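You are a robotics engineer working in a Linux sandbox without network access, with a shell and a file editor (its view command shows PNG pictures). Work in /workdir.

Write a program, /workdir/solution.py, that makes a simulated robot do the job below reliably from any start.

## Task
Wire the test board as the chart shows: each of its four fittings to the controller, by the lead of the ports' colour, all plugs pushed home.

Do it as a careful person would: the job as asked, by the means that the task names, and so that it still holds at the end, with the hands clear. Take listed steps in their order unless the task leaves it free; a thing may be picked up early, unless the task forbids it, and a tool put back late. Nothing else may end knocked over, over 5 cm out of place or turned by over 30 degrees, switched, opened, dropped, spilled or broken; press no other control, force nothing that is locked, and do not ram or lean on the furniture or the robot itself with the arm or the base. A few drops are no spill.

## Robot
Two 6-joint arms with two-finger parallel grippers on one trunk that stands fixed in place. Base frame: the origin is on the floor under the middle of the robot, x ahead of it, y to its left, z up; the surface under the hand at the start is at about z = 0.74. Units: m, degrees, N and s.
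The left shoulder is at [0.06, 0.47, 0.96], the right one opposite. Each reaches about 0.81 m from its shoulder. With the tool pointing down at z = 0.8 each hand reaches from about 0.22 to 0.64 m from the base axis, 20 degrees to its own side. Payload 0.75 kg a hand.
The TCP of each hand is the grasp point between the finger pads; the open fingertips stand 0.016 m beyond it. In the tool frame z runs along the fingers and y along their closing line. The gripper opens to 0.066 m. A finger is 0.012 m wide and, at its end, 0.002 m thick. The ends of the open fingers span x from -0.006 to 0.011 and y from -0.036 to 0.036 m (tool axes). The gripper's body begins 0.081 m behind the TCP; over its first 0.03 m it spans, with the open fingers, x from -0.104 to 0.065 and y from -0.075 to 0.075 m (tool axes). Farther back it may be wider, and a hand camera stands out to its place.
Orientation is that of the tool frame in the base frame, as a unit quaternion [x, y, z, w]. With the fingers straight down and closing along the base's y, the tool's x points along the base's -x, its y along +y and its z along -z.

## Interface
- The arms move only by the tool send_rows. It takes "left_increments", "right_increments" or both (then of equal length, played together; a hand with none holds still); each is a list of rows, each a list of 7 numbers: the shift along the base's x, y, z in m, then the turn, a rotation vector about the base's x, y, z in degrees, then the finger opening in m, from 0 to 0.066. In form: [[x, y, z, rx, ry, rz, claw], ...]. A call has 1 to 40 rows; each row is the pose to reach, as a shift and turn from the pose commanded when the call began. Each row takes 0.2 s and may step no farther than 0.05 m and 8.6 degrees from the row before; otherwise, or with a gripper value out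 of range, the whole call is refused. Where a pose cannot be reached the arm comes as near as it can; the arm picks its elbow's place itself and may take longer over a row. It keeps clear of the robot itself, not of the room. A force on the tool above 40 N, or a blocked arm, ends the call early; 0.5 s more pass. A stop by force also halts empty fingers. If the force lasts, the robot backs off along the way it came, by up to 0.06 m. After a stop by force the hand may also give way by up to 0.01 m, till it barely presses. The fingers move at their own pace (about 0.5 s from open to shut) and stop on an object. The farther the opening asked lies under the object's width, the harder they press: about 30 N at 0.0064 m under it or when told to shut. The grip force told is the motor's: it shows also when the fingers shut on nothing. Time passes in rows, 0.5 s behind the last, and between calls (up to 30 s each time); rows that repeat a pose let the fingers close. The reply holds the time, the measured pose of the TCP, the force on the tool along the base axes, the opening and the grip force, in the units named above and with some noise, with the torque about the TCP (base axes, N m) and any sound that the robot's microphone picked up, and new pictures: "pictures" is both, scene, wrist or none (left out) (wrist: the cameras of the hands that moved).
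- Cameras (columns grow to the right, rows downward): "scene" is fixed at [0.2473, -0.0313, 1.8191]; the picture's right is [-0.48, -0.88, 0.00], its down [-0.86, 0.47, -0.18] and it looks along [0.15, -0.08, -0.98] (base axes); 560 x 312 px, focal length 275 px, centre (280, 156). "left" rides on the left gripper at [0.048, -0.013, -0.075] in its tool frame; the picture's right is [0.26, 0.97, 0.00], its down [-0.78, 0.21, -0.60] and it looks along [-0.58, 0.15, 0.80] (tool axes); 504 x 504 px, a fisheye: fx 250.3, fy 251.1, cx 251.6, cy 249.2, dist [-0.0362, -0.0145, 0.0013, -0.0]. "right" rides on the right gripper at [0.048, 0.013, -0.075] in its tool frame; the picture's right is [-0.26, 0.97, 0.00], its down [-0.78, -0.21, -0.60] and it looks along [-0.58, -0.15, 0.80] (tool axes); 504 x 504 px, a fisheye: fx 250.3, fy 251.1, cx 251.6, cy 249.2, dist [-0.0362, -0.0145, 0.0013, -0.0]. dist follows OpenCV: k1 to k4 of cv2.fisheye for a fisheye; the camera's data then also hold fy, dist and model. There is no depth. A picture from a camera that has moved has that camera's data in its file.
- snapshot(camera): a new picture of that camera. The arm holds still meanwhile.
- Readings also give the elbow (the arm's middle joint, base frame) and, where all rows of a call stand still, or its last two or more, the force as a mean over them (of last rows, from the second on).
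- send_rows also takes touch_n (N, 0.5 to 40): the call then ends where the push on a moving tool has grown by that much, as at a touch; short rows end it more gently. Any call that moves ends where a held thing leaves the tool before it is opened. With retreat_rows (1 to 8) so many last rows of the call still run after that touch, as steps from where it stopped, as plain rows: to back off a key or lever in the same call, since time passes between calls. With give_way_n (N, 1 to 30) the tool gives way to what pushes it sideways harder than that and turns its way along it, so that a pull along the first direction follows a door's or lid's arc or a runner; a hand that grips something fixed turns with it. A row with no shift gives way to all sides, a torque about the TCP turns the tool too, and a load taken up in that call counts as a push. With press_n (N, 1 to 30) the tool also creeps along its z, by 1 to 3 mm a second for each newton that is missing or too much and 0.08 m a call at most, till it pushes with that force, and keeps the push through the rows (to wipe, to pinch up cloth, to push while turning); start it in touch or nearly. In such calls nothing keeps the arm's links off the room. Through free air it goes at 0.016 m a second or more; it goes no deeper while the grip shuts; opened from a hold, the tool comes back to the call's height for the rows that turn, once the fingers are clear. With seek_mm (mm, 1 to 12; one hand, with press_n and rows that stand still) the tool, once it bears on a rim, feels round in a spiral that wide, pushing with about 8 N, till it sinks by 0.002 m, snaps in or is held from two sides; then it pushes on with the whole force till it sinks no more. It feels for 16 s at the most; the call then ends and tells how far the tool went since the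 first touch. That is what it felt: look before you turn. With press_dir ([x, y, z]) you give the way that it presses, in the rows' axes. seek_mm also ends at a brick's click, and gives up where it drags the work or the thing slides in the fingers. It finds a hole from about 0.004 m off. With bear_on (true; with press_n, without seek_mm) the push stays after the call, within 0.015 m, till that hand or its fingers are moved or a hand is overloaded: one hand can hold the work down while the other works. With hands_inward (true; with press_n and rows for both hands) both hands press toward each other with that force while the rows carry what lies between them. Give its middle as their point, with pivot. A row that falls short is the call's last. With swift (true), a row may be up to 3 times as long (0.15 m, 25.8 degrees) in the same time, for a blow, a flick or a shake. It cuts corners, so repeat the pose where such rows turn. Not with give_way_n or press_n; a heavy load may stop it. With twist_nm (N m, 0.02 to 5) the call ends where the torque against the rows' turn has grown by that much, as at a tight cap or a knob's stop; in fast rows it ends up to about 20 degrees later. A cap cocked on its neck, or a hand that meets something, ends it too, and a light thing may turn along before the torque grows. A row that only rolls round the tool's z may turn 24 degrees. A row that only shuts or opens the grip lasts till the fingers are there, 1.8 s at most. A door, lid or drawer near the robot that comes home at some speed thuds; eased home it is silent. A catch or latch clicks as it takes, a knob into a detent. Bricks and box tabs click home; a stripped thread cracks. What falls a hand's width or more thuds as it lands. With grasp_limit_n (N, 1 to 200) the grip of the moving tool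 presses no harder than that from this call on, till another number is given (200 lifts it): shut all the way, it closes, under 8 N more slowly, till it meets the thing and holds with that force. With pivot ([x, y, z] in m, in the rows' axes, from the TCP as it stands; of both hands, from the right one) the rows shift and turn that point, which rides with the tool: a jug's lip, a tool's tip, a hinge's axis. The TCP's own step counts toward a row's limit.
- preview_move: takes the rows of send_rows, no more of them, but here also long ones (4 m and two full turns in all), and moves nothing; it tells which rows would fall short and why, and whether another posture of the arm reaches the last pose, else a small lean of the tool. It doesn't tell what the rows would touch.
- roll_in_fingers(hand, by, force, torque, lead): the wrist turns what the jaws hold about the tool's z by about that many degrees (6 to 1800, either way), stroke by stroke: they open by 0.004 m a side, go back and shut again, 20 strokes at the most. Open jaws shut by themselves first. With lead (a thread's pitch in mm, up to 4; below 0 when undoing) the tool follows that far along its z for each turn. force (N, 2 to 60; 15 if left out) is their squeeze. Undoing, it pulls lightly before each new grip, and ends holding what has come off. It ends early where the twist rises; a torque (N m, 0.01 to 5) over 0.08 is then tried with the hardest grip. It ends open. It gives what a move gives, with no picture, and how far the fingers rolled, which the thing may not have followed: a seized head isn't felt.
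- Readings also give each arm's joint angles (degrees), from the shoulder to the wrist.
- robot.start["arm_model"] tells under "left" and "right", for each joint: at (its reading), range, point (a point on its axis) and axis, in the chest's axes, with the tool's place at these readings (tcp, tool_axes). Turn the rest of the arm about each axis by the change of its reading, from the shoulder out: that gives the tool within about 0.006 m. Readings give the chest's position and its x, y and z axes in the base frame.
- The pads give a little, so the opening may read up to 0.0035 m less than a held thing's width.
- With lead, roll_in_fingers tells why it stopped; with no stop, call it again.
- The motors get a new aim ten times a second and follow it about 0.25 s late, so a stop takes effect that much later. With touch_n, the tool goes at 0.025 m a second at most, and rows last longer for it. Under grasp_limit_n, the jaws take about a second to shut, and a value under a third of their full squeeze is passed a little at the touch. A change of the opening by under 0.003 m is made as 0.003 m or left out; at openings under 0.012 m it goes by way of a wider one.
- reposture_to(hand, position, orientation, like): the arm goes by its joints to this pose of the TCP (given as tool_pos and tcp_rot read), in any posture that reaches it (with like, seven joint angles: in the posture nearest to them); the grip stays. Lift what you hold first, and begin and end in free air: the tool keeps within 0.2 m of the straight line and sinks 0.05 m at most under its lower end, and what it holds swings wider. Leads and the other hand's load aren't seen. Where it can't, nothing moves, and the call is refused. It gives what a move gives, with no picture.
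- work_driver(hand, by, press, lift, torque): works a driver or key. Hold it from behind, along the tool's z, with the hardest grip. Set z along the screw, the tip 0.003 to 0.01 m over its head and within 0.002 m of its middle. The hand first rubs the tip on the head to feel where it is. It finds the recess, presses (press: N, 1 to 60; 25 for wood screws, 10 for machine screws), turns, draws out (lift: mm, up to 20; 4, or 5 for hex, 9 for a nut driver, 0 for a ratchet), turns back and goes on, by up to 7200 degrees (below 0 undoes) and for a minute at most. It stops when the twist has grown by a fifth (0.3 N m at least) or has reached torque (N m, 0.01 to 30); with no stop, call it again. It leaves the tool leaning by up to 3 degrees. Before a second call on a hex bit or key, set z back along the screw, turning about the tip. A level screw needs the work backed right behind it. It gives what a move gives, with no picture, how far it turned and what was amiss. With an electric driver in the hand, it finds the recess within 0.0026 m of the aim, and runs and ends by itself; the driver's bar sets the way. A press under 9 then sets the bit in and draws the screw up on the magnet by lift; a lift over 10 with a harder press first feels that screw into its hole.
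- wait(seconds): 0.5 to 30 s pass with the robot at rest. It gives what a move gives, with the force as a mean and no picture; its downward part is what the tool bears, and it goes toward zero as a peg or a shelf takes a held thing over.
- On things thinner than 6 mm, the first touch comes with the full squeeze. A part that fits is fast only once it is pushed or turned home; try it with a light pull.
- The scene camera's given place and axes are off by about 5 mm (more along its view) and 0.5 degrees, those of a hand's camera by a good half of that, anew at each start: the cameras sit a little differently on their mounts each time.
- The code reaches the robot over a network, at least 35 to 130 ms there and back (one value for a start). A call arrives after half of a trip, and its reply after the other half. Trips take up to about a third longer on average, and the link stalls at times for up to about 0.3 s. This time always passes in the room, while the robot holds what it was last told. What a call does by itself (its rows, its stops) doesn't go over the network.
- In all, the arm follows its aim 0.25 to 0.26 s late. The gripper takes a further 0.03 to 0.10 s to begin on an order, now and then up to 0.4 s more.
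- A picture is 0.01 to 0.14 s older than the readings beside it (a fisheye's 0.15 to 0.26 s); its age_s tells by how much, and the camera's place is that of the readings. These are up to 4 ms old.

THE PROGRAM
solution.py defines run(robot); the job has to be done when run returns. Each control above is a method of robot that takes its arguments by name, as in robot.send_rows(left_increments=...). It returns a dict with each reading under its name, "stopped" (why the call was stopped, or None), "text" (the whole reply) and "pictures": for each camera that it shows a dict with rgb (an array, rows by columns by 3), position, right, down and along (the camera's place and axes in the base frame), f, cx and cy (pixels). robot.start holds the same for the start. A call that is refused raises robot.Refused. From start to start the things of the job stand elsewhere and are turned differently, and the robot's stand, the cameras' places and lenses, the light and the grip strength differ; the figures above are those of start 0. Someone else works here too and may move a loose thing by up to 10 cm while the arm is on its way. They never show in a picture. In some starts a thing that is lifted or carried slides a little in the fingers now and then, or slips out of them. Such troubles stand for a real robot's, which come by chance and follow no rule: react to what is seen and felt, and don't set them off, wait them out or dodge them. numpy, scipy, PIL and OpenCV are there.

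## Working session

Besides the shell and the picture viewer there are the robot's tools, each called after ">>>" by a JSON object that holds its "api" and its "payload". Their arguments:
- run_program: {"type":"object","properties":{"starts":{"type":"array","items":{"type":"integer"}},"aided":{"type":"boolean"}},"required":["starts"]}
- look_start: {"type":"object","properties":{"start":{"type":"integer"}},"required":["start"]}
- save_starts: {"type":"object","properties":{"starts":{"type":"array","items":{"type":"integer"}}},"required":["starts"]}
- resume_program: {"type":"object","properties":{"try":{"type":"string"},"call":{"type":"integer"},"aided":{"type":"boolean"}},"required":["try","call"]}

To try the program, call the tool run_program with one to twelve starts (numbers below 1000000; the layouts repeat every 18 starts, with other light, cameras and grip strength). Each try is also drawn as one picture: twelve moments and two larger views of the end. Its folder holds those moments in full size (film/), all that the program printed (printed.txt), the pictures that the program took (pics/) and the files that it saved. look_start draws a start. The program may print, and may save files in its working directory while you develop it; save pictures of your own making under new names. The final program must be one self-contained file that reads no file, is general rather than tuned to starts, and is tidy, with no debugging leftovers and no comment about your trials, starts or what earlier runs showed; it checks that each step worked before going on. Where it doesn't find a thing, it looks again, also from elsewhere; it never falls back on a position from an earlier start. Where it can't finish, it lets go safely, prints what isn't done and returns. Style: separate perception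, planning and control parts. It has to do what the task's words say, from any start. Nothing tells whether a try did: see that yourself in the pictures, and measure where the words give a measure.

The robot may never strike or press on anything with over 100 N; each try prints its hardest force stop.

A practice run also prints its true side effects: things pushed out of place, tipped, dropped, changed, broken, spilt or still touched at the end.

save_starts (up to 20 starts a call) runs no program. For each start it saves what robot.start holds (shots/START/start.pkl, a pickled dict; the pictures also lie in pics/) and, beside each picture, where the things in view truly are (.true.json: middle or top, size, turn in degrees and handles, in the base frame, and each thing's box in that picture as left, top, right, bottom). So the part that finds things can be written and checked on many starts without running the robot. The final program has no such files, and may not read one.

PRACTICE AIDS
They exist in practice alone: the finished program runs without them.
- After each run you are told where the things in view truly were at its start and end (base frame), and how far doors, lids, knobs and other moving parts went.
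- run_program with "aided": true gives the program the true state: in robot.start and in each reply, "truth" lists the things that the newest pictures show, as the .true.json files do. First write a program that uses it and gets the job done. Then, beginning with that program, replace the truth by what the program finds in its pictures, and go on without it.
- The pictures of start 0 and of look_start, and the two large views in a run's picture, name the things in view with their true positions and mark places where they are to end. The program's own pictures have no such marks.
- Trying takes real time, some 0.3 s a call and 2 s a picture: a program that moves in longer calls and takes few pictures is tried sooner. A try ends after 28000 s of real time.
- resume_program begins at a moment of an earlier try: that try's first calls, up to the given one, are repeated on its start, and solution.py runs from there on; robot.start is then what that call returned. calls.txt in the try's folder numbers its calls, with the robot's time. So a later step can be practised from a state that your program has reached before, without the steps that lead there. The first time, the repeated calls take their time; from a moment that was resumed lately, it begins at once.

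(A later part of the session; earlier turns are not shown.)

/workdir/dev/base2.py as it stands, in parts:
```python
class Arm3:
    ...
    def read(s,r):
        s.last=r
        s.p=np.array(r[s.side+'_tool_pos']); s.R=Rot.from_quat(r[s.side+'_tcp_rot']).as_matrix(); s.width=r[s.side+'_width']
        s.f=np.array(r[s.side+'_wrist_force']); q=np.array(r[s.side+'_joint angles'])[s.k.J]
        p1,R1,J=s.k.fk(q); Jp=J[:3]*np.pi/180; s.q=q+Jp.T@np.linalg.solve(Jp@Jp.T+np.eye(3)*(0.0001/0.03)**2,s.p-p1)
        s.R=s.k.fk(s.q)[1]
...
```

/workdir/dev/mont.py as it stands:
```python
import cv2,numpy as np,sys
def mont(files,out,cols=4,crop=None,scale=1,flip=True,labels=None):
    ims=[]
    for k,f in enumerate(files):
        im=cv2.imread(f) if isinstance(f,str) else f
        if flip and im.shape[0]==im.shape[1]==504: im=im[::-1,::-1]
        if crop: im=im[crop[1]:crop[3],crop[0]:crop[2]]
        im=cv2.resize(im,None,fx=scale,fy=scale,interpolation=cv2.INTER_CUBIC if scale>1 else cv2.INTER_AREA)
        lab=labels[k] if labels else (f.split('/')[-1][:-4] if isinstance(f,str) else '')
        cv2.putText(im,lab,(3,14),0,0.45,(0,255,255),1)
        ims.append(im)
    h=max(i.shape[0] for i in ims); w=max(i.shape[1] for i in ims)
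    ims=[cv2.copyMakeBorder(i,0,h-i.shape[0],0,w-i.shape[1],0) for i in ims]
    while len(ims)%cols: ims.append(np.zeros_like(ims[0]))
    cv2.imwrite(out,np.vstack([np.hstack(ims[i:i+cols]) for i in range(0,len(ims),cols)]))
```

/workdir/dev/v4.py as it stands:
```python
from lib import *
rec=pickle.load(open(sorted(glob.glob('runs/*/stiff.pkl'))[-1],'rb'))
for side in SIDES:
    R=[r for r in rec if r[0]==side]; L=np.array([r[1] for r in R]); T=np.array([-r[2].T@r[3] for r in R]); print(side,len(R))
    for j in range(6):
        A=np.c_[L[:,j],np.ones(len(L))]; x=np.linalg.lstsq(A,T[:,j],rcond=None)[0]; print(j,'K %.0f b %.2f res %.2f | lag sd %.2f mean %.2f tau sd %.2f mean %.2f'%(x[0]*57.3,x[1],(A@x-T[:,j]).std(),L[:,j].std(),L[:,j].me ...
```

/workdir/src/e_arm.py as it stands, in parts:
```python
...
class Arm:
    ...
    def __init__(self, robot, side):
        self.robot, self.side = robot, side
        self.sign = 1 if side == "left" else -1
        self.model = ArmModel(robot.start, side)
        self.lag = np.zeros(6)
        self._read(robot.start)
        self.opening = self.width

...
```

```bash
cd /workdir; cat src/f_job.py src/d_plan.py
```

```text
# ---------------------------------------------------------------- the job

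# Where a hand looks from: x, y (toward its own side), z, heading (toward its own side), pitch.
SURVEY = [(0.36, 0.36, 0.92, 0, 15), (0.38, 0.24, 0.87, 20, 18), (0.36, 0.15, 0.93, -20, 14),
          (0.38, 0.06, 0.87, 15, 25), (0.35, -0.03, 0.90, -10, 25)]
CLOSER_SURVEY = [(0.40, y, 0.85, 0, 22) for y in (0.42, 0.33, 0.24, 0.15, 0.06)] + [(0.39, -0.02, 0.85, -5, 30)]
PARKED = (0.28, 0.42, 0.97, 0, 10)
TRAVEL_Z = TABLE_Z + 0.095
OPENING = 0.030


class Job:
    def __init__(self, robot):
        self.arms = {side: Arm(robot, side) for side in SIDES}
        self.models = {side: arm.model for side, arm in self.arms.items()}
        self.board = Board(self.models)
        self.loose = {colour: [] for colour in COLOURS}
        self.parked = set()

    # ------------------------------------------------------------ getting about

    @staticmethod
    def station(arm, x, y, z, heading, pitch):
        return Pose([x, arm.sign * y, z], frame(arm.sign * heading, pitch) @ TOOL_DOWN)

    @staticmethod
    def rise(arm):
        tool = arm.tool
        if tool.p[2] < TRAVEL_Z - 0.015:
            arm.move(Pose([*(tool.p - 0.02 * tool.R[:, 2])[:2], TRAVEL_Z], tool.R), step=0.015)

    def park(self, arm):
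        if arm.side not in self.parked:
            self.rise(arm)
            arm.move(self.station(arm, *PARKED))
            self.parked.add(arm.side)

    def use(self, side):
        """The arm of that side, with the other one out of its way."""
        for arm in self.arms.values():
            if arm.side != side:
                self.park(arm)
        self.parked.discard(side)
        return self.arms[side]

    def look(self, arm):
        view = arm.look()
        self.board.record(arm.side, arm.joints, view)
        return view

    # ------------------------------------------------------------ finding things

    def note_plugs(self, view, colours=COLOURS):
        """Takes the loose plugs that a picture shows into the map, the nearest last."""
        for colour in colours:
            found = [plug for plug, _ in find_plugs(view, colour)]
            for plug in sorted(found, key=lambda plug: -np.linalg.norm(plug.p - view.pose.p)):
                distance = np.linalg.norm(plug.p - view.pose.p)
                if distance > 0.33 or abs(plug.p[2] - LYING_Z) > 0.012 + 0.04 * distance:
                    continue
                plug = Pose(view.at_height(view.project(plug.p), LYING_Z), plug.R)
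                if self.board.gap(plug.p) > 0.005:
                    kept = [p for p in self.loose[colour] if np.linalg.norm(p.p - plug.p) > 0.018]
                    self.loose[colour] = kept + [plug]
            free = sum(port.colour == colour and not port.plugged for port in self.board.ports)
            self.loose[colour] = self.loose[colour][-free:] if free else []

    def survey(self):
        """Finds the eight ports, learns the arms' errors from them, and maps the plugs."""
        views = []
        for stations in (SURVEY, CLOSER_SURVEY):
            for side in SIDES:
                arm = self.use(side)
                for station in stations:
                    arm.move(self.station(arm, *station))
                    views.append((arm.model, arm.joints, self.look(arm)))
            self.board.gather_ports()
            if len(self.board.ports) == 2 * len(COLOURS):
                break
        if not self.board.ports:
            raise Setback("no port is to be seen")
        self.board.refine()
        for model, joints, view in views:
            view.pose = model.camera(joints, model.error)
            self.note_plugs(view)

    def search(self):
        """Looks over the table again until a loose plug is known for every free port."""
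        for side, station in itertools.product(SIDES, SURVEY):
            if sum(map(len, self.loose.values())) == sum(not port.plugged for port in self.board.ports):
                return
            arm = self.use(side)
            self.rise(arm)
            arm.move(self.station(arm, *station))
            self.note_plugs(self.look(arm))

    # ------------------------------------------------------------ one plug

    def pick(self, arm, colour, plug, grip):
        """Takes a plug off the table and returns its pose in the tool's frame."""
        self.rise(arm)
        arm.move(grip.tool(plug).shifted(0.075 * UP - 0.015 * plug.R[:, 0]), OPENING)
        self.loose[colour].remove(plug)
        view = self.look(arm)
        self.note_plugs(view)
        same = [p for p in self.loose[colour]
                if np.linalg.norm(p.p - plug.p) < 0.02 and p.R[:, 0] @ plug.R[:, 0] > np.cos(np.radians(15))]
        if not same:
            return None
        plug = same[0]
        spread = [0.003, 0.003, 0.003, 1, 1, 5]
        for height in (0.025, 0.0):
            if height:
                arm.settle(grip.tool(plug).shifted(height * UP), 0.0015, step=0.02)
            else:
                arm.move(grip.tool(plug).shifted(-0.001 * UP), step=0.006, touching=True)
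            plug, share = track_plug(arm.look(), colour, plug, spread)
            note("pick", height, share, arm=arm, colour=colour, plug=plug)
            if share < 0.5:
                raise Setback(f"the {colour} plug is no longer where it was")
        self.loose[colour].remove(same[0])
        lying = arm.tool.inverse() @ plug
        arm.fingers(0)
        if not 0.0115 < arm.width < 0.015:
            raise Setback(f"the fingers shut to {arm.width:.4f} m, which is not a plug")
        held = Pose(lying.p * [1, 0, 1], grip.held().R @ turn([0, turn_of(grip.held().R.T @ lying.R)[1], 0]))
        note("held", (lying.p * 1000).round(1), turn_of(grip.held().R.T @ lying.R).round(1), arm.width)
        return held

    def measure_held(self, arm, view, colour, held):
        if arm.width < 0.01:
            raise Setback(f"the {colour} plug slipped out of the fingers")
        plug, share = track_plug(view, colour, arm.tool @ held, [0.0015, 0.0015, 0.0015, 0.05, 0.05, 0.05], 0.0)
        note("inhand", share, (held.inverse() @ arm.tool.inverse() @ plug).p.round(4) * 1000,
             turn_of((held.inverse() @ arm.tool.inverse() @ plug).R).round(1), arm=arm, colour=colour, plug=plug, view=view, prior=arm.tool @ held)
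        if share < 0.5:
            raise Setback(f"the {colour} plug does not sit in the fingers as it should")
        return arm.tool.inverse() @ plug

    def insert(self, arm, port, held):
        """Carries the held plug to its port and pushes it home."""
        board, colour = self.board, port.colour
        cost, roll = best_roll(arm.model, board, port, held)
        if cost == np.inf:
            raise Setback(f"the {arm.side} hand cannot seat the {colour} plug as it holds it")
        tool = arm.tool
        back = max(0.01, 0.08 - board.gap(tool.p))
        arm.move(Pose([*(tool.p - back * board.axis)[:2], TRAVEL_Z - 0.01], tool.R), step=0.015)
        arm.move((board.seat(port, 0.05, roll) @ held.inverse()).shifted(0.035 * UP), step=0.02)
        hole = Port(colour, port.centre)
        for attempt in range(3):
            arm.settle(board.seat(hole, 0.032, roll) @ held.inverse(), 0.002, step=0.008, touching=attempt > 0)
            view = arm.look()
            held = self.measure_held(arm, view, colour, held)
            centre, share = fit_ring(view, colour, port.centre, board.heading, [0.0004, 0.003, 0.003])
            note("ring", share, ((centre - port.centre) * 1000).round(1), hole=port.centre)
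            if share > 0.4:
                hole.centre = centre

            def offset():
                return (arm.tool @ held).place([PIN_TIP, 0, 0]) - hole.centre

            arm.settle(board.seat(hole, 0.005, roll) @ held.inverse(), 0.0006, step=0.008)
            note("before", (offset() * 1000).round(1), arm=arm, colour=colour, plug=arm.tool @ held)
            arm.move(board.seat(hole, -0.002, roll) @ held.inverse(), step=0.002, touching=True)
            note("enter", (offset() * 1000).round(1), arm.heard, arm=arm, colour=colour, plug=arm.tool @ held)
            arm.feel_for_hole(board.axis, 18)
            note("push", (offset() * 1000).round(1), arm.heard, arm.stopped, arm=arm, colour=colour, plug=arm.tool @ held)
            if "snap" in arm.heard:
                port.plugged, port.roll = True, roll
                return
        raise Setback(f"the {colour} plug does not go in")

    def let_go(self, arm):
        arm.relax()
        arm.fingers(OPENING)
        tool = arm.tool
        arm.move(tool.shifted(-0.03 * tool.R[:, 2]), step=0.01, touching=True)
        self.rise(arm)

    def transfer(self):
        self.board.refine()
        for plug, port in rank_transfers(self.board, self.loose):
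            cost, side, grip = plan_transfer(self.models, self.board, plug, port)
            if side:
                break
        else:
            note("STUCK", [(c, p.p, heading_of(p.R[:, 0])) for c in COLOURS for p in self.loose[c]])
            return False
        note("PLAN", port.colour, plug.p.round(3), round(heading_of(plug.R[:, 0])), "to", port.centre.round(3), side,
             vars(grip), round(cost, 1))
        arm = self.use(side)
        try:
            held = self.pick(arm, port.colour, plug, grip)
            if held:
                self.insert(arm, port, held)
        except Setback:
            port.failures += 1
            raise
        finally:
            if arm.opening == 0:
                self.let_go(arm)

    def wire(self):
        self.survey()
        for _ in range(20):
            if all(port.plugged for port in self.board.ports):
                break
            try:
                if not any(self.loose.values()):
                    self.search()
                if self.transfer() is False:
                    break
            except Setback as setback:
                print("setback:", setback)
        for arm in self.arms.values():
            self.park(arm)
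        print("not plugged:", [port.colour for port in self.board.ports if not port.plugged])


def run(robot):
    Job(robot).wire()

# ---------------------------------------------------------------- planning

TIP_HEIGHT = 0.0115  # the TCP stands this far above the middle of a plug when the fingertips touch the table
HAND_HULL = np.array([[x, y, -0.081] for x in (-0.104, 0.065) for y in (-0.075, 0.075)]
                     + [[0.065, y, -0.065] for y in (-0.03, 0.03)])
PITCHES = (15, 20, 25, 30, 35, 40)
HOME_JOINTS = np.array([40.0, 25, 75, 0, 55, 40])


class Grip:
    """How the hand stands to a plug that it takes: pitched forward, and a little rolled or swung."""

    def __init__(self, pitch, roll=0.0, swing=0.0):
        self.pitch, self.roll, self.swing = pitch, roll, swing

    def tool(self, plug):
        R = frame(heading_of(plug.R[:, 0]) + self.swing, self.pitch, self.roll) @ TOOL_DOWN
        return Pose(plug.p + R[:, 2] * TIP_HEIGHT / R[2, 2], R)

    def held(self):
        """The plug in the tool's frame, once the shut fingers have squared it."""
        origin = Pose(np.zeros(3), np.eye(3))
        return Grip(self.pitch).tool(origin).inverse()


def posture_cost(model, board, tool):
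    """How awkward a pose is for an arm: stretched, with a straight wrist or close to things. inf: impossible."""
    hull = tool.place(HAND_HULL)
    room = min(np.min(np.maximum(board.gap(hull), hull[:, 2] - FITTINGS_TOP)), hull[:, 2].min() - TABLE_Z - 0.01)
    wrist = tool.p - 0.2 * tool.R[:, 2] - model.chain.points[1]
    if room < 0 or np.linalg.norm(wrist) > 0.62:
        return np.inf
    joints, reached = model.joints_for(tool, HOME_JOINTS)
    if not reached or joints[1] > 66 or joints[2] < 25 or joints[4] < 12:
        return np.inf
    return (max(0, joints[1] - 50) / 8) ** 2 + (max(0, 30 - joints[4]) / 8) ** 2 + (max(0, 0.012 - room) / 0.006) ** 2


def best_grips(model, board, plug, pitches=PITCHES):
    """For each pitch that can take the plug, the least cost and its grip."""
    grips = {}
    for pitch in pitches:
        best = np.inf
        for extra, roll, swing in sorted(((roll / 6) ** 2 + (swing / 8) ** 2, roll, swing)
                                         for roll in (0, -7, 7, -14, 14) for swing in (0, -12, 12)):
            if extra < best:
                grip = Grip(pitch, roll, swing)
                cost = extra + posture_cost(model, board, grip.tool(plug))
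                if cost < best:
                    best, grips[pitch] = cost, (cost, grip)
    return grips


def best_roll(model, board, port, held):
    """The least cost of seating a held plug, and the roll about its round pin that it takes."""
    best = (np.inf, 0.0)
    for roll in (0, -8, 8, -16, 16, -24, 24):
        extra = (roll / 14) ** 2
        if extra < best[0]:
            poses = [board.seat(port, standoff, roll) @ held.inverse() for standoff in (-PIN_LENGTH - 0.01, 0.02)]
            best = min(best, (extra + max(posture_cost(model, board, pose) for pose in poses), roll))
    return best


def plan_transfer(models, board, plug, port):
    """The least cost of bringing a plug to a port in one go, with the arm and the grip."""
    best = (np.inf, None, None)
    for side, model in models.items():
        for pitch, (cost, grip) in best_grips(model, board, plug).items():
            cost += ((pitch - 27) / 12) ** 2
            if cost < best[0]:
                cost += best_roll(model, board, port, grip.held())[0]
                if cost < best[0]:
                    best = (cost, side, grip)
    return best


def cord_course(one, other):
    """Points along the likely course of the cord between two plugs."""
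    first, last = one.place([-0.026, 0, 0]), other.place([-0.026, 0, 0])
    t = np.linspace(0, 1, 40)[:, None]
    for bow in np.arange(0.02, 0.4, 0.02):
        course = ((1 - t) ** 3 * first + 3 * (1 - t) ** 2 * t * (first - bow * one.R[:, 0])
                  + 3 * (1 - t) * t ** 2 * (last - bow * other.R[:, 0]) + t ** 3 * last)
        if np.linalg.norm(np.diff(course, axis=0), axis=1).sum() > CORD_LENGTH:
            break
    return course


def rank_transfers(board, loose):
    """The (plug, port) pairs still to do, those first whose cord covers no other plug and drags none."""
    ranked = []
    for colour in COLOURS:
        ports = [port for port in board.ports if port.colour == colour]
        free = [port for port in ports if not port.plugged]
        plugs = sorted(loose[colour], key=lambda plug: -plug.p[1])
        others = np.array([plug.p for c in COLOURS if c != colour for plug in loose[c]]).reshape(-1, 3)
        for (i, plug), (j, port) in itertools.product(enumerate(plugs), enumerate(free)):
            ends = [p for p in plugs if p is not plug] + [board.seat(p) for p in ports if p.plugged] + [plug]
            seat = board.seat(port)
            course = cord_course(seat, ends[0])
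            gaps = np.linalg.norm(others[:, None, :2] - course[:, :2], axis=-1).min(1)
            cost = 3 * np.exp(-(gaps / 0.03) ** 2).sum() + 2 * port.failures
            if len(free) == 2:
                cost += 10 * (i != j and len(plugs) == 2) + (np.linalg.norm(seat.p - ends[0].p) / 0.22) ** 2
            ranked.append((cost, plug, port))
    return [pair[1:] for pair in sorted(ranked, key=lambda pair: pair[0])]
```

```bash
cd /workdir; cat src/b_see.py
```

```text
# ---------------------------------------------------------------- perception: pictures

HUE = {"red": (0, 15), "yellow": (50, 12), "green": (147, 25), "blue": (218, 16)}
LEAST_SATURATION = {"red": 0.38, "yellow": 0.48, "green": 0.33, "blue": 0.42}
CHROMA = {"red": (1, -0.5, -0.5), "yellow": (0.5, 0.5, -1), "green": (-1, 1, 0), "blue": (-1, 0, 1)}


class View:
    """A fisheye picture together with the best known pose of its camera."""

    def __init__(self, picture, pose):
        self.pose = pose
        self.rgb = picture["rgb"].astype(np.float32)
        self.focal = np.array([picture["f"], picture["fy"]])
        self.centre = np.array([picture["cx"], picture["cy"]])
        self.dist = np.array(picture["dist"])
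        self.hsv = cv2.cvtColor(cv2.GaussianBlur(self.rgb, (0, 0), 0.8) / 255, cv2.COLOR_RGB2HSV)
        self.value = np.ascontiguousarray(self.hsv[..., 2])
        self.masks = {c: self._mask(c) for c in COLOURS}
        self.chroma = {c: cv2.GaussianBlur(self.rgb @ np.float32(CHROMA[c]), (0, 0), 0.6) for c in COLOURS}

    def _mask(self, colour):
        hue, saturation, value = np.moveaxis(self.hsv, -1, 0)
        middle, width = HUE[colour]
        mask = (np.abs(wrap(hue - middle)) < width) & (saturation > LEAST_SATURATION[colour])
        return (mask & (saturation * value > 0.07)).astype(np.uint8)

    def _stretch(self, angle):
        return 1 + np.polyval(np.r_[self.dist[::-1], 0], angle ** 2)

    def project(self, points):
        local = (np.asarray(points) - self.pose.p) @ self.pose.R
        radius = np.maximum(np.hypot(local[..., 0], local[..., 1]), 1e-12)
        angle = np.minimum(np.arctan2(radius, local[..., 2]), 1.6)
        return local[..., :2] * (angle * self._stretch(angle) / radius)[..., None] * self.focal + self.centre

    def rays(self, pixels):
        flat = (np.asarray(pixels, float) - self.centre) / self.focal
        radius = np.maximum(np.linalg.norm(flat, axis=-1), 1e-12)
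        angle = radius
        for _ in range(8):
            angle = radius / self._stretch(angle)
        local = np.concatenate([flat * (np.sin(angle) / radius)[..., None], np.cos(angle)[..., None]], -1)
        return local @ self.pose.R.T

    def at_height(self, pixels, z):
        """Where the pixels' rays come down to the height z."""
        rays = self.rays(pixels)
        return self.pose.p + rays * ((z - self.pose.p[2]) / np.minimum(rays[..., 2], -1e-3))[..., None]

    def pixel_size(self, points):
        return np.linalg.norm(points - self.pose.p, axis=-1) / self.focal[0]

    def shows(self, points, margin=8):
        pixels = self.project(points)
        return np.linalg.norm(pixels - self.centre, axis=-1) < self.centre.min() - margin

    @staticmethod
    def sample(image, pixels):
        return ndimage.map_coordinates(image, [pixels[..., 1], pixels[..., 0]], order=1, output=float)

    def edges(self, colour, inner, outer, reach):
        """Finds where the colour ends near an outline, given as points on it and just outside it.

        Returns the rays through the edge points, and which of them are clear edges.
        """
        pixels = self.project(inner)
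        normals = unit(self.project(outer) - pixels)
        steps = np.arange(-reach - 3, reach + 3.01, 0.5)
        profile = self.sample(self.chroma[colour], pixels[:, None] + steps[:, None] * normals[:, None])
        fall = profile[:, 4:-8] - profile[:, 8:-4]
        best = np.argmax(fall * (1 - 0.3 * (steps[6:-6] / reach) ** 2), axis=1)
        window = np.take_along_axis(profile, best[:, None] + np.arange(13), axis=1)
        high, low = window[:, :3].mean(1), window[:, -3:].mean(1)
        share = np.clip((window - low[:, None]) / np.maximum(high - low, 1e-3)[:, None], -0.1, 1.1)
        offset = steps[best] + 0.25 * (share[:, 1:] + share[:, :-1]).sum(1)
        found = pixels + offset[:, None] * normals
        coloured = self.sample(self.masks[colour], found - 2 * normals) > 0.4
        return self.rays(found), coloured & (high > 10) & (low < 0.5 * high)


def jacobian(function, x, steps):
    """The function's value, and its change for a whole step in each variable."""
    value = function(x)
    return value, np.array([function(x + 1e-4 * step) - value for step in np.diag(steps)]).T * 1e4


def robust_fit(misfit, start, spread, scales=(3, 1.5, 0.7, 0.5)):
    """Least squares that keeps near the start and, by ever finer scales, ignores outliers among the misfits."""
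    spread = np.broadcast_to(spread, len(start))
    x = np.zeros(len(start))
    for scale in scales:
        error, slope = jacobian(misfit, start + x * spread, spread)
        step = np.zeros_like(x)
        for _ in range(3):
            weighted = slope.T / (scale ** 2 + (error + slope @ step) ** 2)
            step = -np.linalg.solve(weighted @ slope + np.eye(len(x)), weighted @ error + x)
        x += step
    return start + x * spread


# ---------------------------------------------------------------- perception: ports

BLOOM = 0.3  # pixels by which a colour spreads onto black
CIRCLE = np.array([[0, np.cos(a), np.sin(a)] for a in np.radians(np.arange(0, 360, 5))])


def fit_ring(view, colour, centre, heading, spread=0.02):
    """Fits a port's ring to the picture. Returns its centre and the share of its rim that agrees."""
    axes = frame(heading)
    spokes = CIRCLE @ axes.T
    share = 0.0
    for reach in (4, 2, 2):
        rays, clear = view.edges(colour, centre + RING_RADIUS * spokes, centre + 1.05 * RING_RADIUS * spokes, reach)
        if clear.sum() < 15:
            return centre, 0.0
        rays = rays[clear]

        def misfit(x):
            hits = view.pose.p + rays * (((x - view.pose.p) @ axes[:, 0]) / (rays @ axes[:, 0]))[:, None]
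            return (np.linalg.norm(hits - x, axis=1) - RING_RADIUS) / view.pixel_size(x) - BLOOM

        centre = robust_fit(misfit, centre, spread, (reach / 2, 0.7, 0.5))
        share = np.sum(np.abs(misfit(centre)) < 0.8) / len(CIRCLE)
    return centre, share


def find_rings(view, heading):
    """All the free ports that the picture shows whole, as (colour, centre)."""
    found = []
    spokes = CIRCLE @ frame(heading).T
    for colour in COLOURS:
        count, labels, stats, _ = cv2.connectedComponentsWithStats(view.masks[colour])
        for label in range(1, count):
            if stats[label, cv2.CC_STAT_AREA] < 40:
                continue
            rays = view.rays(np.argwhere(labels == label)[:, ::-1])
            middle = unit(rays.mean(0))
            longest = np.sqrt(np.linalg.eigvalsh(np.cov(rays.T))[-1])
            centre = view.pose.p + middle * 0.56 * RING_RADIUS / longest
            if abs(centre[2] - PORT_Z) > 0.07 or middle @ frame(heading)[:, 0] < 0.45:
                continue
            centre, share = fit_ring(view, colour, centre, heading)
            if share < 0.85:
                continue
            hole, band, face = (view.project(centre + r * spokes) for r in (0.001, 0.0075, 0.0145))
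            chroma = view.chroma[colour]
            strength = np.median(view.sample(chroma, band))
            hollow = view.sample(chroma, hole).mean() < 0.7 * strength
            on_black = np.median(view.sample(view.value, face)) < 0.7 * np.median(view.sample(view.value, band))
            if hollow and on_black and np.percentile(view.sample(chroma, face), 80) < 0.35 * strength:
                found.append((colour, centre))
    return found


# ---------------------------------------------------------------- perception: plugs

CORNERS = np.array(list(itertools.product((-1.0, 1.0), repeat=3)))
BOX_EDGES = np.array([(i, j) for i in range(8) for j in range(i) if np.sum(CORNERS[i] != CORNERS[j]) == 1])
AXIS_CROSS = np.cross(np.eye(3)[:, None], np.eye(3)).reshape(3, 9)


def body_clearance(eye, rays, plug):
    """How far each ray passes outside the plug's body, a rounded box (below zero: through it)."""
    half = BODY_HALF - BODY_ROUND
    rays, centre = rays @ plug.R, (plug.p - eye) @ plug.R
    sides = unit((rays @ AXIS_CROSS).reshape(-1, 3, 3))
    depth = (np.abs(sides @ centre) - np.abs(sides) @ half).max(1)
    corners = centre + CORNERS * half
    across = corners - (rays @ corners.T)[..., None] * rays[:, None]
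    begin = across[:, BOX_EDGES[:, 0]]
    along = across[:, BOX_EDGES[:, 1]] - begin
    t = np.clip(-(begin * along).sum(-1) / np.maximum((along * along).sum(-1), 1e-14), 0, 1)
    gap = np.linalg.norm(begin + t[..., None] * along, axis=-1).min(1)
    return np.where(depth < 0, depth, gap) - BODY_ROUND


def body_outline(eye, plug, count=80):
    """Points round the body's outline as seen from the eye, but for the sleeve, and the outward directions."""
    distance = np.linalg.norm(plug.p - eye)
    sight = (plug.p - eye) / distance
    first = unit(np.cross(sight, [0.3, 0.9, 0.1]))
    plane = np.array([first, np.cross(sight, first)])
    balls = plug.place(CORNERS * (BODY_HALF - BODY_ROUND))[:, None] + BODY_ROUND * CIRCLE[::3, 1:] @ plane
    balls = balls.reshape(-1, 3) - eye
    flat = (balls @ plane.T) * (distance / (balls @ sight))[:, None]
    hull = flat[cv2.convexHull(np.float32(flat * 1000), returnPoints=False)[:, 0]]
    hull = np.vstack([hull, hull[:1]])
    run = np.r_[0, np.cumsum(np.linalg.norm(np.diff(hull, axis=0), axis=1))]
    stops = np.linspace(0, run[-1], count, endpoint=False)
    points = np.c_[np.interp(stops, run, hull[:, 0]), np.interp(stops, run, hull[:, 1])]
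    tangent = unit(np.roll(points, -1, 0) - np.roll(points, 1, 0))
    outward = np.c_[tangent[:, 1], -tangent[:, 0]]
    outward *= np.sign(np.sum(outward * points))
    points = plug.p + points @ plane
    rays = unit(points - eye)
    sleeve = plug.place(SLEEVE[:, :1] * [1, 0, 0]) - eye
    gaps = np.linalg.norm(sleeve - (rays @ sleeve.T)[..., None] * rays[:, None], axis=-1) - SLEEVE[:, 1]
    bare = gaps.min(1) > 0.0007
    return points[bare], outward[bare] @ plane


def fit_plug(view, colour, pose_of, start, spread, reaches=(6, 4, 2, 2), bloom=-0.25):
    """Fits the body of a plug whose pose is pose_of(x). Returns x and the share of the outline that agrees."""
    start, spread = np.array(start, float), np.array(spread, float)
    x, share = start, 0.0
    for reach in reaches:
        points, outward = body_outline(view.pose.p, pose_of(x))
        rays, clear = view.edges(colour, points, points + 0.0005 * outward, reach)
        if clear.sum() < 15:
            return x, 0.0
        rays = rays[clear]

        def misfit(guess):
            plug = pose_of(guess)
            return body_clearance(view.pose.p, rays, plug) / view.pixel_size(plug.p) - bloom

        x = robust_fit(misfit, x, spread, (reach / 2, 0.7, 0.5))
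        share = np.sum(np.abs(misfit(x)) < 0.9) / len(points)
    return x, share


def lying_pose(x):
    return Pose(x[:3], frame(x[3]))


def outline_score(view, colour, plug):
    """How well the colour fills the body's outline and ends at it, up to 1."""
    points, outward = body_outline(view.pose.p, plug, 32)
    inside, outside = (view.sample(view.masks[colour], view.project(points + d * outward)).mean()
                       for d in (-0.002, 0.002))
    return inside - outside


def tail_score(view, colour, plug):
    """How much the picture looks like a black sleeve and then a cord behind the body, up to 2."""
    sleeve = view.project(plug.place([[-x, y, 0.001] for x in (0.0195, 0.021, 0.0225) for y in (-0.001, 0.001)]))
    beside = view.project(plug.place([[x, y, -0.007] for x in (-0.035, 0.035) for y in (-0.016, 0.016)]))
    cord = view.project(plug.place([[[-x, y, -0.002] for y in np.arange(-0.006, 0.0061, 0.0015)]
                                    for x in (0.031, 0.035, 0.039)]))
    darkness = 1 - view.sample(view.value, sleeve).mean() / max(view.sample(view.value, beside).max(), 0.05)
    return darkness + view.sample(view.masks[colour], cord).max(1).mean()


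def find_plugs(view, colour):
    """The plugs of a colour that lie on the table, as (pose, share of the outline that agrees)."""
    mask = view.masks[colour]
    thickness = cv2.distanceTransform(mask, cv2.DIST_L2, 5)
    pixels = np.argwhere(thickness > 2)[:, ::-1]
    places = view.at_height(pixels, LYING_Z)
    thick = thickness[pixels[:, 1], pixels[:, 0]] * view.pixel_size(places)
    chosen = pixels[(thick > 0.0042) & (np.linalg.norm(places - view.pose.p, axis=1) < 0.5)]
    cores = np.zeros_like(mask)
    cores[chosen[:, 1], chosen[:, 0]] = 1
    count, _, stats, middles = cv2.connectedComponentsWithStats(cores)
    found = []
    for label in range(1, count):
        place = view.at_height(middles[label], LYING_Z)
        area = stats[label, cv2.CC_STAT_AREA] * view.pixel_size(place) ** 2
        if not 1e-5 < area < 9e-4:
            continue
        headings = np.arange(-90, 90, 12.0)
        scores = [outline_score(view, colour, Pose(place, frame(h))) for h in headings]
        if max(scores) < 0.35:
            continue
        spread = [0.01, 0.01, 0.008, 15]
        x, _ = fit_plug(view, colour, lying_pose, [*place, headings[np.argmax(scores)]], spread, (6, 4))
        x = max((x + [0, 0, 0, flip] for flip in (0, 180)), key=lambda x: tail_score(view, colour, lying_pose(x)))
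        x, share = fit_plug(view, colour, lying_pose, x, spread, (3, 2))
        plug = lying_pose(x)
        if share > 0.55 and abs(x[2] - LYING_Z) < 0.045 and tail_score(view, colour, plug) > 1.0:
            if all(np.linalg.norm(plug.p - other.p) > 0.01 for other, _ in found):
                found.append((plug, share))
    return found


def nudged(plug, x):
    """The plug shifted by x[:3] and turned by x[3:], along its own axes."""
    return plug @ Pose(x[:3], turn(x[3:]))


def track_plug(view, colour, expected, spread, bloom=-0.25):
    """Fits a plug near an expected pose; spread tells how far it may be off along and about its own axes."""
    x, share = fit_plug(view, colour, lambda x: nudged(expected, x), np.zeros(6), spread, (8, 5, 3, 2, 2), bloom)
    return nudged(expected, x), share
```

```bash
cd /workdir; cat src/c_cal.py; cat dev/lib.py dev/s.py dev/p.py dev/c.py; nproc; ls runs | tail -20
```

```text
# ---------------------------------------------------------------- perception: the board and the arms' errors

class ArmModel:
    """Where a hand and its camera truly are: the read joints have offsets, and the camera sits off its place."""

    SPREAD = np.array([1.5, 1, 1, 2.5, 2.5, 3.5] + [0.003] * 3 + [0.3] * 3)

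    def __init__(self, start, side):
        self.chain = Kinematics(start, side)
        joints = np.array(start[f"{side}_joint angles"])[self.chain.used]
        picture = start["pictures"][side]
        camera = Pose(picture["position"], orthonormal(np.array([picture[k] for k in ("right", "down", "along")]).T))
        self.mount = self.chain.forward(joints)[0].inverse() @ camera
        self.error = np.zeros(12)

    def tool(self, joints):
        return self.chain.forward(joints + self.error[:6])[0]

    def camera(self, joints, error):
        return self.chain.forward(joints + error[:6])[0] @ self.mount @ Pose(error[6:9], turn(error[9:]))

    def joints_for(self, tool, near):
        """The joint readings that bring the tool truly to a pose, and whether they can be had."""
        joints, reached = self.chain.inverse(tool, near + self.error[:6])
        joints = joints - self.error[:6]
        return joints, reached and np.all((joints > self.chain.low + 1) & (joints < self.chain.high - 1))


class Port:
    def __init__(self, colour, centre):
        self.colour, self.centre = colour, np.array(centre)
        self.plugged = False
        self.roll = 0.0
        self.failures = 0


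class Board:
    """The row of ports. It is fitted to all the sightings so far, together with the errors of both arms."""

    def __init__(self, models):
        self.models = models
        self.heading = 0.0
        self.ports = []
        self.sightings = []

    @property
    def axis(self):
        """The way in which a plug goes in."""
        return frame(self.heading)[:, 0]

    def gap(self, points):
        """How far points lie in front of the ports' faces."""
        return (self.ports[0].centre - points) @ self.axis

    def seat(self, port, standoff=-PIN_LENGTH, roll=0.0):
        """The pose of a plug in line with a port, its tip so far in front of the face."""
        return Pose(port.centre - (PIN_TIP + standoff) * self.axis, frame(self.heading, 0, roll))

    def record(self, side, joints, view):
        """Keeps the rings that a picture shows."""
        local = view.pose.inverse()
        rings = [(colour, local.place(centre)) for colour, centre in find_rings(view, self.heading)]
        if rings:
            self.sightings.append((side, joints, rings))

    def _cameras(self, errors):
        return [self.models[side].camera(joints, errors[side]) for side, joints, _ in self.sightings]

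    def _seen_rings(self):
        cameras = self._cameras({side: model.error for side, model in self.models.items()})
        return [(index, colour, local, camera.place(local))
                for index, (camera, sighting) in enumerate(zip(cameras, self.sightings)) for colour, local in sighting[2]]

    def gather_ports(self):
        """Groups the rings seen into ports, at most two of a colour, from left to right."""
        self.ports = []
        seen = self._seen_rings()
        if not seen:
            return
        front = np.median([place[0] for *_, place in seen])
        for colour in COLOURS:
            places = np.array([p for _, c, _, p in seen if c == colour and abs(p[0] - front) < 0.07]).reshape(-1, 3)
            for _ in range(2):
                if len(places):
                    close = np.abs(places[:, None, 1] - places[:, 1]) < 0.045
                    group = close[np.argmax(close.sum(1))]
                    self.ports.append(Port(colour, np.median(places[group], axis=0)))
                    places = places[np.abs(places[:, 1] - self.ports[-1].centre[1]) > 0.06]
        self.ports.sort(key=lambda port: -port.centre[1])

    def refine(self):
        matches = []
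        for index, colour, local, place in self._seen_rings():
            gaps = [np.linalg.norm(port.centre - place) if port.colour == colour else 1 for port in self.ports]
            if min(gaps) < 0.055:
                matches.append((index, int(np.argmin(gaps)), local))
        views, ports, seen = (np.array(column) for column in zip(*matches))
        ranges = np.linalg.norm(seen, axis=1)

        def centres(x):
            along = x[27:]
            return np.c_[np.full(len(along), x[24]), along, np.full(len(along), x[26])] @ frame(x[25]).T

        def misfit(x):
            cameras = self._cameras({"left": x[:12], "right": x[12:24]})
            eyes, axes = np.array([c.p for c in cameras]), np.array([c.R for c in cameras])
            expected = np.einsum("ni,nij->nj", centres(x)[ports] - eyes[views], axes[views])
            return np.r_[250 * (unit(expected) - unit(seen)).ravel(),
                         (np.linalg.norm(expected, axis=1) - ranges) / (0.15 * ranges ** 2)]

        local = np.array([port.centre for port in self.ports]) @ frame(self.heading)
        prior = np.r_[np.zeros(24), np.median(local[:, 0]), 0, PORT_Z, local[:, 1]]
        spread = np.r_[ArmModel.SPREAD, ArmModel.SPREAD, 0.05, 5, 0.001, np.full(len(local), 0.05)]
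        x = robust_fit(misfit, prior, spread, (20, 6, 2, 0.8, 0.6))
        self.models["left"].error, self.models["right"].error, self.heading = x[:12], x[12:24], x[25]
        for port, centre in zip(self.ports, centres(x)):
            port.centre = centre

import os; os.environ["OMP_NUM_THREADS"]="1"; os.environ["OPENBLAS_NUM_THREADS"]="1"
import sys,glob,pickle,time
sys.path.insert(0,'/workdir/dev')
for _f in sorted(glob.glob('/workdir/src/[a-y]_*.py')): exec(compile(open(_f).read(),_f,'exec'))
from mont import mont
np.set_printoptions(precision=4, suppress=True, linewidth=200)
def picpose(p): return Pose(p['position'],orthonormal(np.array([p['right'],p['down'],p['along']]).T))
def draw(view,rings=(),plugs=(),heading=0,S=2):
    im=cv2.resize(view.rgb[...,::-1].astype(np.uint8),None,fx=S,fy=S,interpolation=cv2.INTER_CUBIC)
    def line(P,c,closed=True): cv2.polylines(im,[np.int32(((view.project(P)+0.5)*S-0.5)*16)],closed,c,1,cv2.LINE_AA,4)
    for c in rings: line(c+RING_RADIUS*CIRCLE@frame(heading).T,(255,255,255))
    for p in plugs:
        line(body_outline(view.pose.p,p)[0],(255,255,255)); line(p.place([[0.015,0,0],[PIN_TIP,0,0]]),(255,0,255),False)
    return im[::-1,::-1].copy()
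import sys,glob,pickle,re,numpy as np
for d in sorted(glob.glob(f'/workdir/runs/{sys.argv[1]}_*')):
    LOG,C=pickle.load(open(d+'/log.pkl','rb')); out=[]
    for e in LOG:
        if e['tag']=='push':
            b=[x for x in LOG if x['tag']=='before' and x['n']<e['n']][-1]
            dt=C[e['n']-1][2]['time_s']-C[e['n']-2][2]['time_s']
            out.append('%s%s%.0f'%(e['colour'][0],'+' if 'snap' in e['a'][1] else 'X',dt))
    print(d.split('/')[-1],len(C),' '.join(out),'|',[ (e['n'],e['tag']) for e in LOG if e['tag'].isupper() and e['tag']!='PLAN'])
    print('   ',re.sub(r'\n',' / ',open(d+'/printed.txt').read())[:600])
import sys,glob,pickle,re,numpy as np
np.set_printoptions(precision=1,suppress=True,linewidth=200)
for d in sorted(glob.glob(f'/workdir/runs/{sys.argv[1]}*')):
    LOG,C=pickle.load(open(d+'/log.pkl','rb')); print(d.split('/')[-1])
    def tr(e):
        T=[t for t in e['truth'] if t['name']==e['colour']+' plug']; t=min(T,key=lambda t:np.linalg.norm(e['plug'][0]-t['centre']))
        return '%d,%d,%d y%+d t%+d'%(*np.round(np.array(t['centre'])*1000),t['yaw']+90,t['tilt']-90)
    for e in LOG:
        if e['tag']=='push':
            b,n=[[x for x in LOG if x['tag']==t and x['n']<e['n']][-1] for t in('before','enter')]; r=C[e['n']-1][2]; s=e['side']
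            if len(sys.argv)>2 and 'snap' in e['a'][1]: continue
            print(' ',e['n'],e['colour'][0],s[0],tr(b),'|',tr(n),'|',tr(e),'|',e['a'][0],np.round(r[s+'_wrist_force']),'%.0fs'%(r['time_s']-C[e['n']-2][2]['time_s']),e['a'][1],(r['stopped'] or '')[29:75].strip(),np.round(e['joints'][3:5]))
import sys,pickle,numpy as np
np.set_printoptions(precision=3,suppress=True,linewidth=200)
LOG,C=pickle.load(open(f'/workdir/runs/{sys.argv[1]}/log.pkl','rb'))
for n in range(int(sys.argv[2]),min(int(sys.argv[3]),len(C))+1):
    nm,kw,r=C[n-1]
    if nm=='snapshot': print(n,'snap'); continue
    s='left' if 'left_increments' in kw else 'right'; rows=kw[s+'_increments']
    print(n,s[0],len(rows),'SEEK' if 'seek_mm' in kw else (np.array(rows[-1][:3])*1000).round(0),np.round(rows[-1][3:6]),'->',r[s+'_tool_pos'],np.round(r[s+'_joint angles'])[[0,1,3,4,5,6]],'f',np.round(r[s+'_wrist_force']),r[s+'_width'],r['time_s'],r.get('heard') or '',(r['stopped'] or '')[:40])
2
002_start1
003_start0
004_start0
005_start0
006_start0
007_start0
008_start0
009_start0
010_start1
010_start12
010_start4
010_start7
011_start1
012_start1
012_start4
012_start7
012_start8
013_start2
```

View /workdir/start0/pics/000_scene.png

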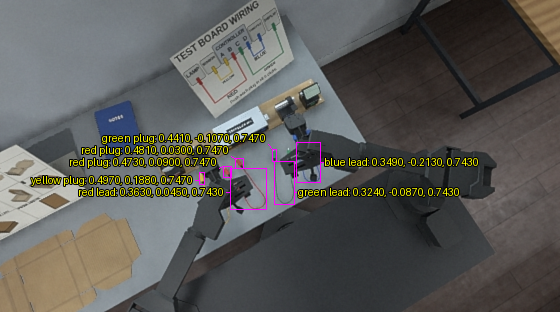

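```bash
cd /workdir; sed -i 's/self.opening = self.width/self.opening = min(self.width, 0.066)/' src/e_arm.py; cat src/a_head.py src/a_kin.py src/[b-f]_*.py dev/x_stiff.py > solution.py; python3 -c "import ast;ast.parse(open('/workdir/solution.py').read())"
```

```text
(no output)
```

>>> {"api": "run_program", "payload": {"starts": [2], "aided": true}}

```text
start 2: the program ran to its end; ended at 153 s after 92 calls; force stops 41, the hardest at 73 N; side effects: none; picture: runs/014_start2/film.png
truly, at the start (base frame, m): red lead middle [0.334, 0.115, 0.743]; red plug middle [0.449, 0.086, 0.747], turned -119.0 degrees; red plug middle [0.421, 0.033, 0.747], turned -119.0 degrees; yellow lead middle [0.389, 0.281, 0.743]; yellow plug middle [0.502, 0.243, 0.747], turned -123.0 degrees; yellow plug middle [0.469, 0.193, 0.747], turned -123.0 degrees; blue lead middle [0.395, -0.283, 0.743]; blue plug middle [0.511, -0.307, 0.747], turned -87.0 degrees; blue plug middle [0.508, -0.248, 0.747], turned -87.0 degrees; green lead middle [0.381, -0.07, 0.743]; green plug middle [0.499, -0.086, 0.747], turned -83.0 degrees; green plug middle [0.492, -0.027, 0.747], turned -83.0 degrees
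truly, at the end (base frame, m): red lead middle [0.334, 0.115, 0.743]; red plug middle [0.449, 0.086, 0.747], turned -119.0 degrees; red plug middle [0.421, 0.033, 0.747], turned -119.0 degrees; yellow lead middle [0.389, 0.281, 0.743]; yellow plug middle [0.502, 0.243, 0.747], turned -123.0 degrees; yellow plug middle [0.469, 0.193, 0.747], turned -123.0 degrees; blue lead middle [0.395, -0.283, 0.743]; blue plug middle [0.511, -0.307, 0.747], turned -87.0 degrees; blue plug middle [0.508, -0.248, 0.747], turned -87.0 degrees; green lead middle [0.381, -0.07, 0.743]; green plug middle [0.499, -0.086, 0.747], turned -83.0 degrees; green plug middle [0.492, -0.027, 0.747], turned -83.0 degrees; brown box lid flap middle [0.425, 0.533, 0.741], turned to 0.0 degrees (shut 90.0, open 0.0); brown box right lid wing middle [0.314, 0.631, 0.741], turned to 0.0 degrees (shut 90.0, open 0.0); brown box lid middle [0.425, 0.634, 0.741], turned to 0.0 degrees (shut 90.0, open 0.0); brown box right back ear middle [0.304, 0.741, 0.741], turned to 0.0 degrees (shut 90.0, open 0.0)
truly, parts that move: brown box lid flap turns from 90 (shut) to 0 (open) degrees: 0 at the start, 0 to 0 on the way, 0 at the end; brown box right lid wing turns from 90 (shut) to 0 (open) degrees: 0 at the start, 0 to 0 on the way, 0 at the end; brown box lid turns from 90 (shut) to 0 (open) degrees: 0 at the start, 0 to 0 on the way, 0 at the end; brown box right back ear turns from 90 (shut) to 0 (open) degrees: 0 at the start, 0 to 0 on the way, 0 at the end
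```

```bash
cd /workdir; python3 dev/v4.py; cat runs/014_start2/calls.txt | sed -n 1,30p | cut -c1-200
```

```text
left 13
0 K 63 b -0.22 res 0.42 | lag sd 1.11 mean -0.23 tau sd 1.30 mean -0.48
1 K 200 b 0.94 res 1.41 | lag sd 0.63 mean 2.30 tau sd 2.63 mean 8.98
2 K 219 b 1.32 res 1.12 | lag sd 0.74 mean 0.24 tau sd 3.04 mean 2.22
3 K 84 b -0.24 res 0.48 | lag sd 0.41 mean 0.43 tau sd 0.77 mean 0.39
4 K 89 b -0.53 res 1.29 | lag sd 0.76 mean -0.70 tau sd 1.75 mean -1.61
5 K 6 b 0.03 res 0.09 | lag sd 0.51 mean 0.07 tau sd 0.11 mean 0.04
right 6
0 K 67 b -0.12 res 0.30 | lag sd 0.92 mean -0.05 tau sd 1.11 mean -0.17
1 K 58 b 6.84 res 0.90 | lag sd 0.28 mean 2.13 tau sd 0.94 mean 8.99
2 K 237 b 0.44 res 1.06 | lag sd 0.35 mean 0.11 tau sd 1.80 mean 0.88
3 K 24 b 0.12 res 0.32 | lag sd 0.62 mean 0.68 tau sd 0.41 mean 0.41
4 K 50 b -1.23 res 0.74 | lag sd 0.73 mean -1.51 tau sd 0.98 mean -2.56
5 K -8 b 0.15 res 0.04 | lag sd 0.34 mean -0.07 tau sd 0.06 mean 0.16
1 2.8 s send_rows
2 4.8 s send_rows
3 7.3 s send_rows
4 8.5 s send_rows
5 10.0 s send_rows
6 11.4 s send_rows
7 12.6 s send_rows
8 14.5 s send_rows
9 15.5 s send_rows
10 17.0 s send_rows
11 18.2 s send_rows
12 19.5 s send_rows
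13 20.9 s send_rows
14 22.1 s send_rows
15 23.5 s send_rows
16 25.5 s send_rows
17 27.2 s send_rows
18 29.4 s send_rows
19 30.6 s send_rows
20 32.6 s send_rows
21 34.6 s send_rows
22 36.5 s send_rows
23 37.8 s send_rows
24 39.7 s send_rows
25 41.7 s send_rows
26 43.6 s send_rows
27 45.6 s send_rows
28 47.0 s send_rows
29 48.3 s send_rows
30 49.7 s send_rows
```

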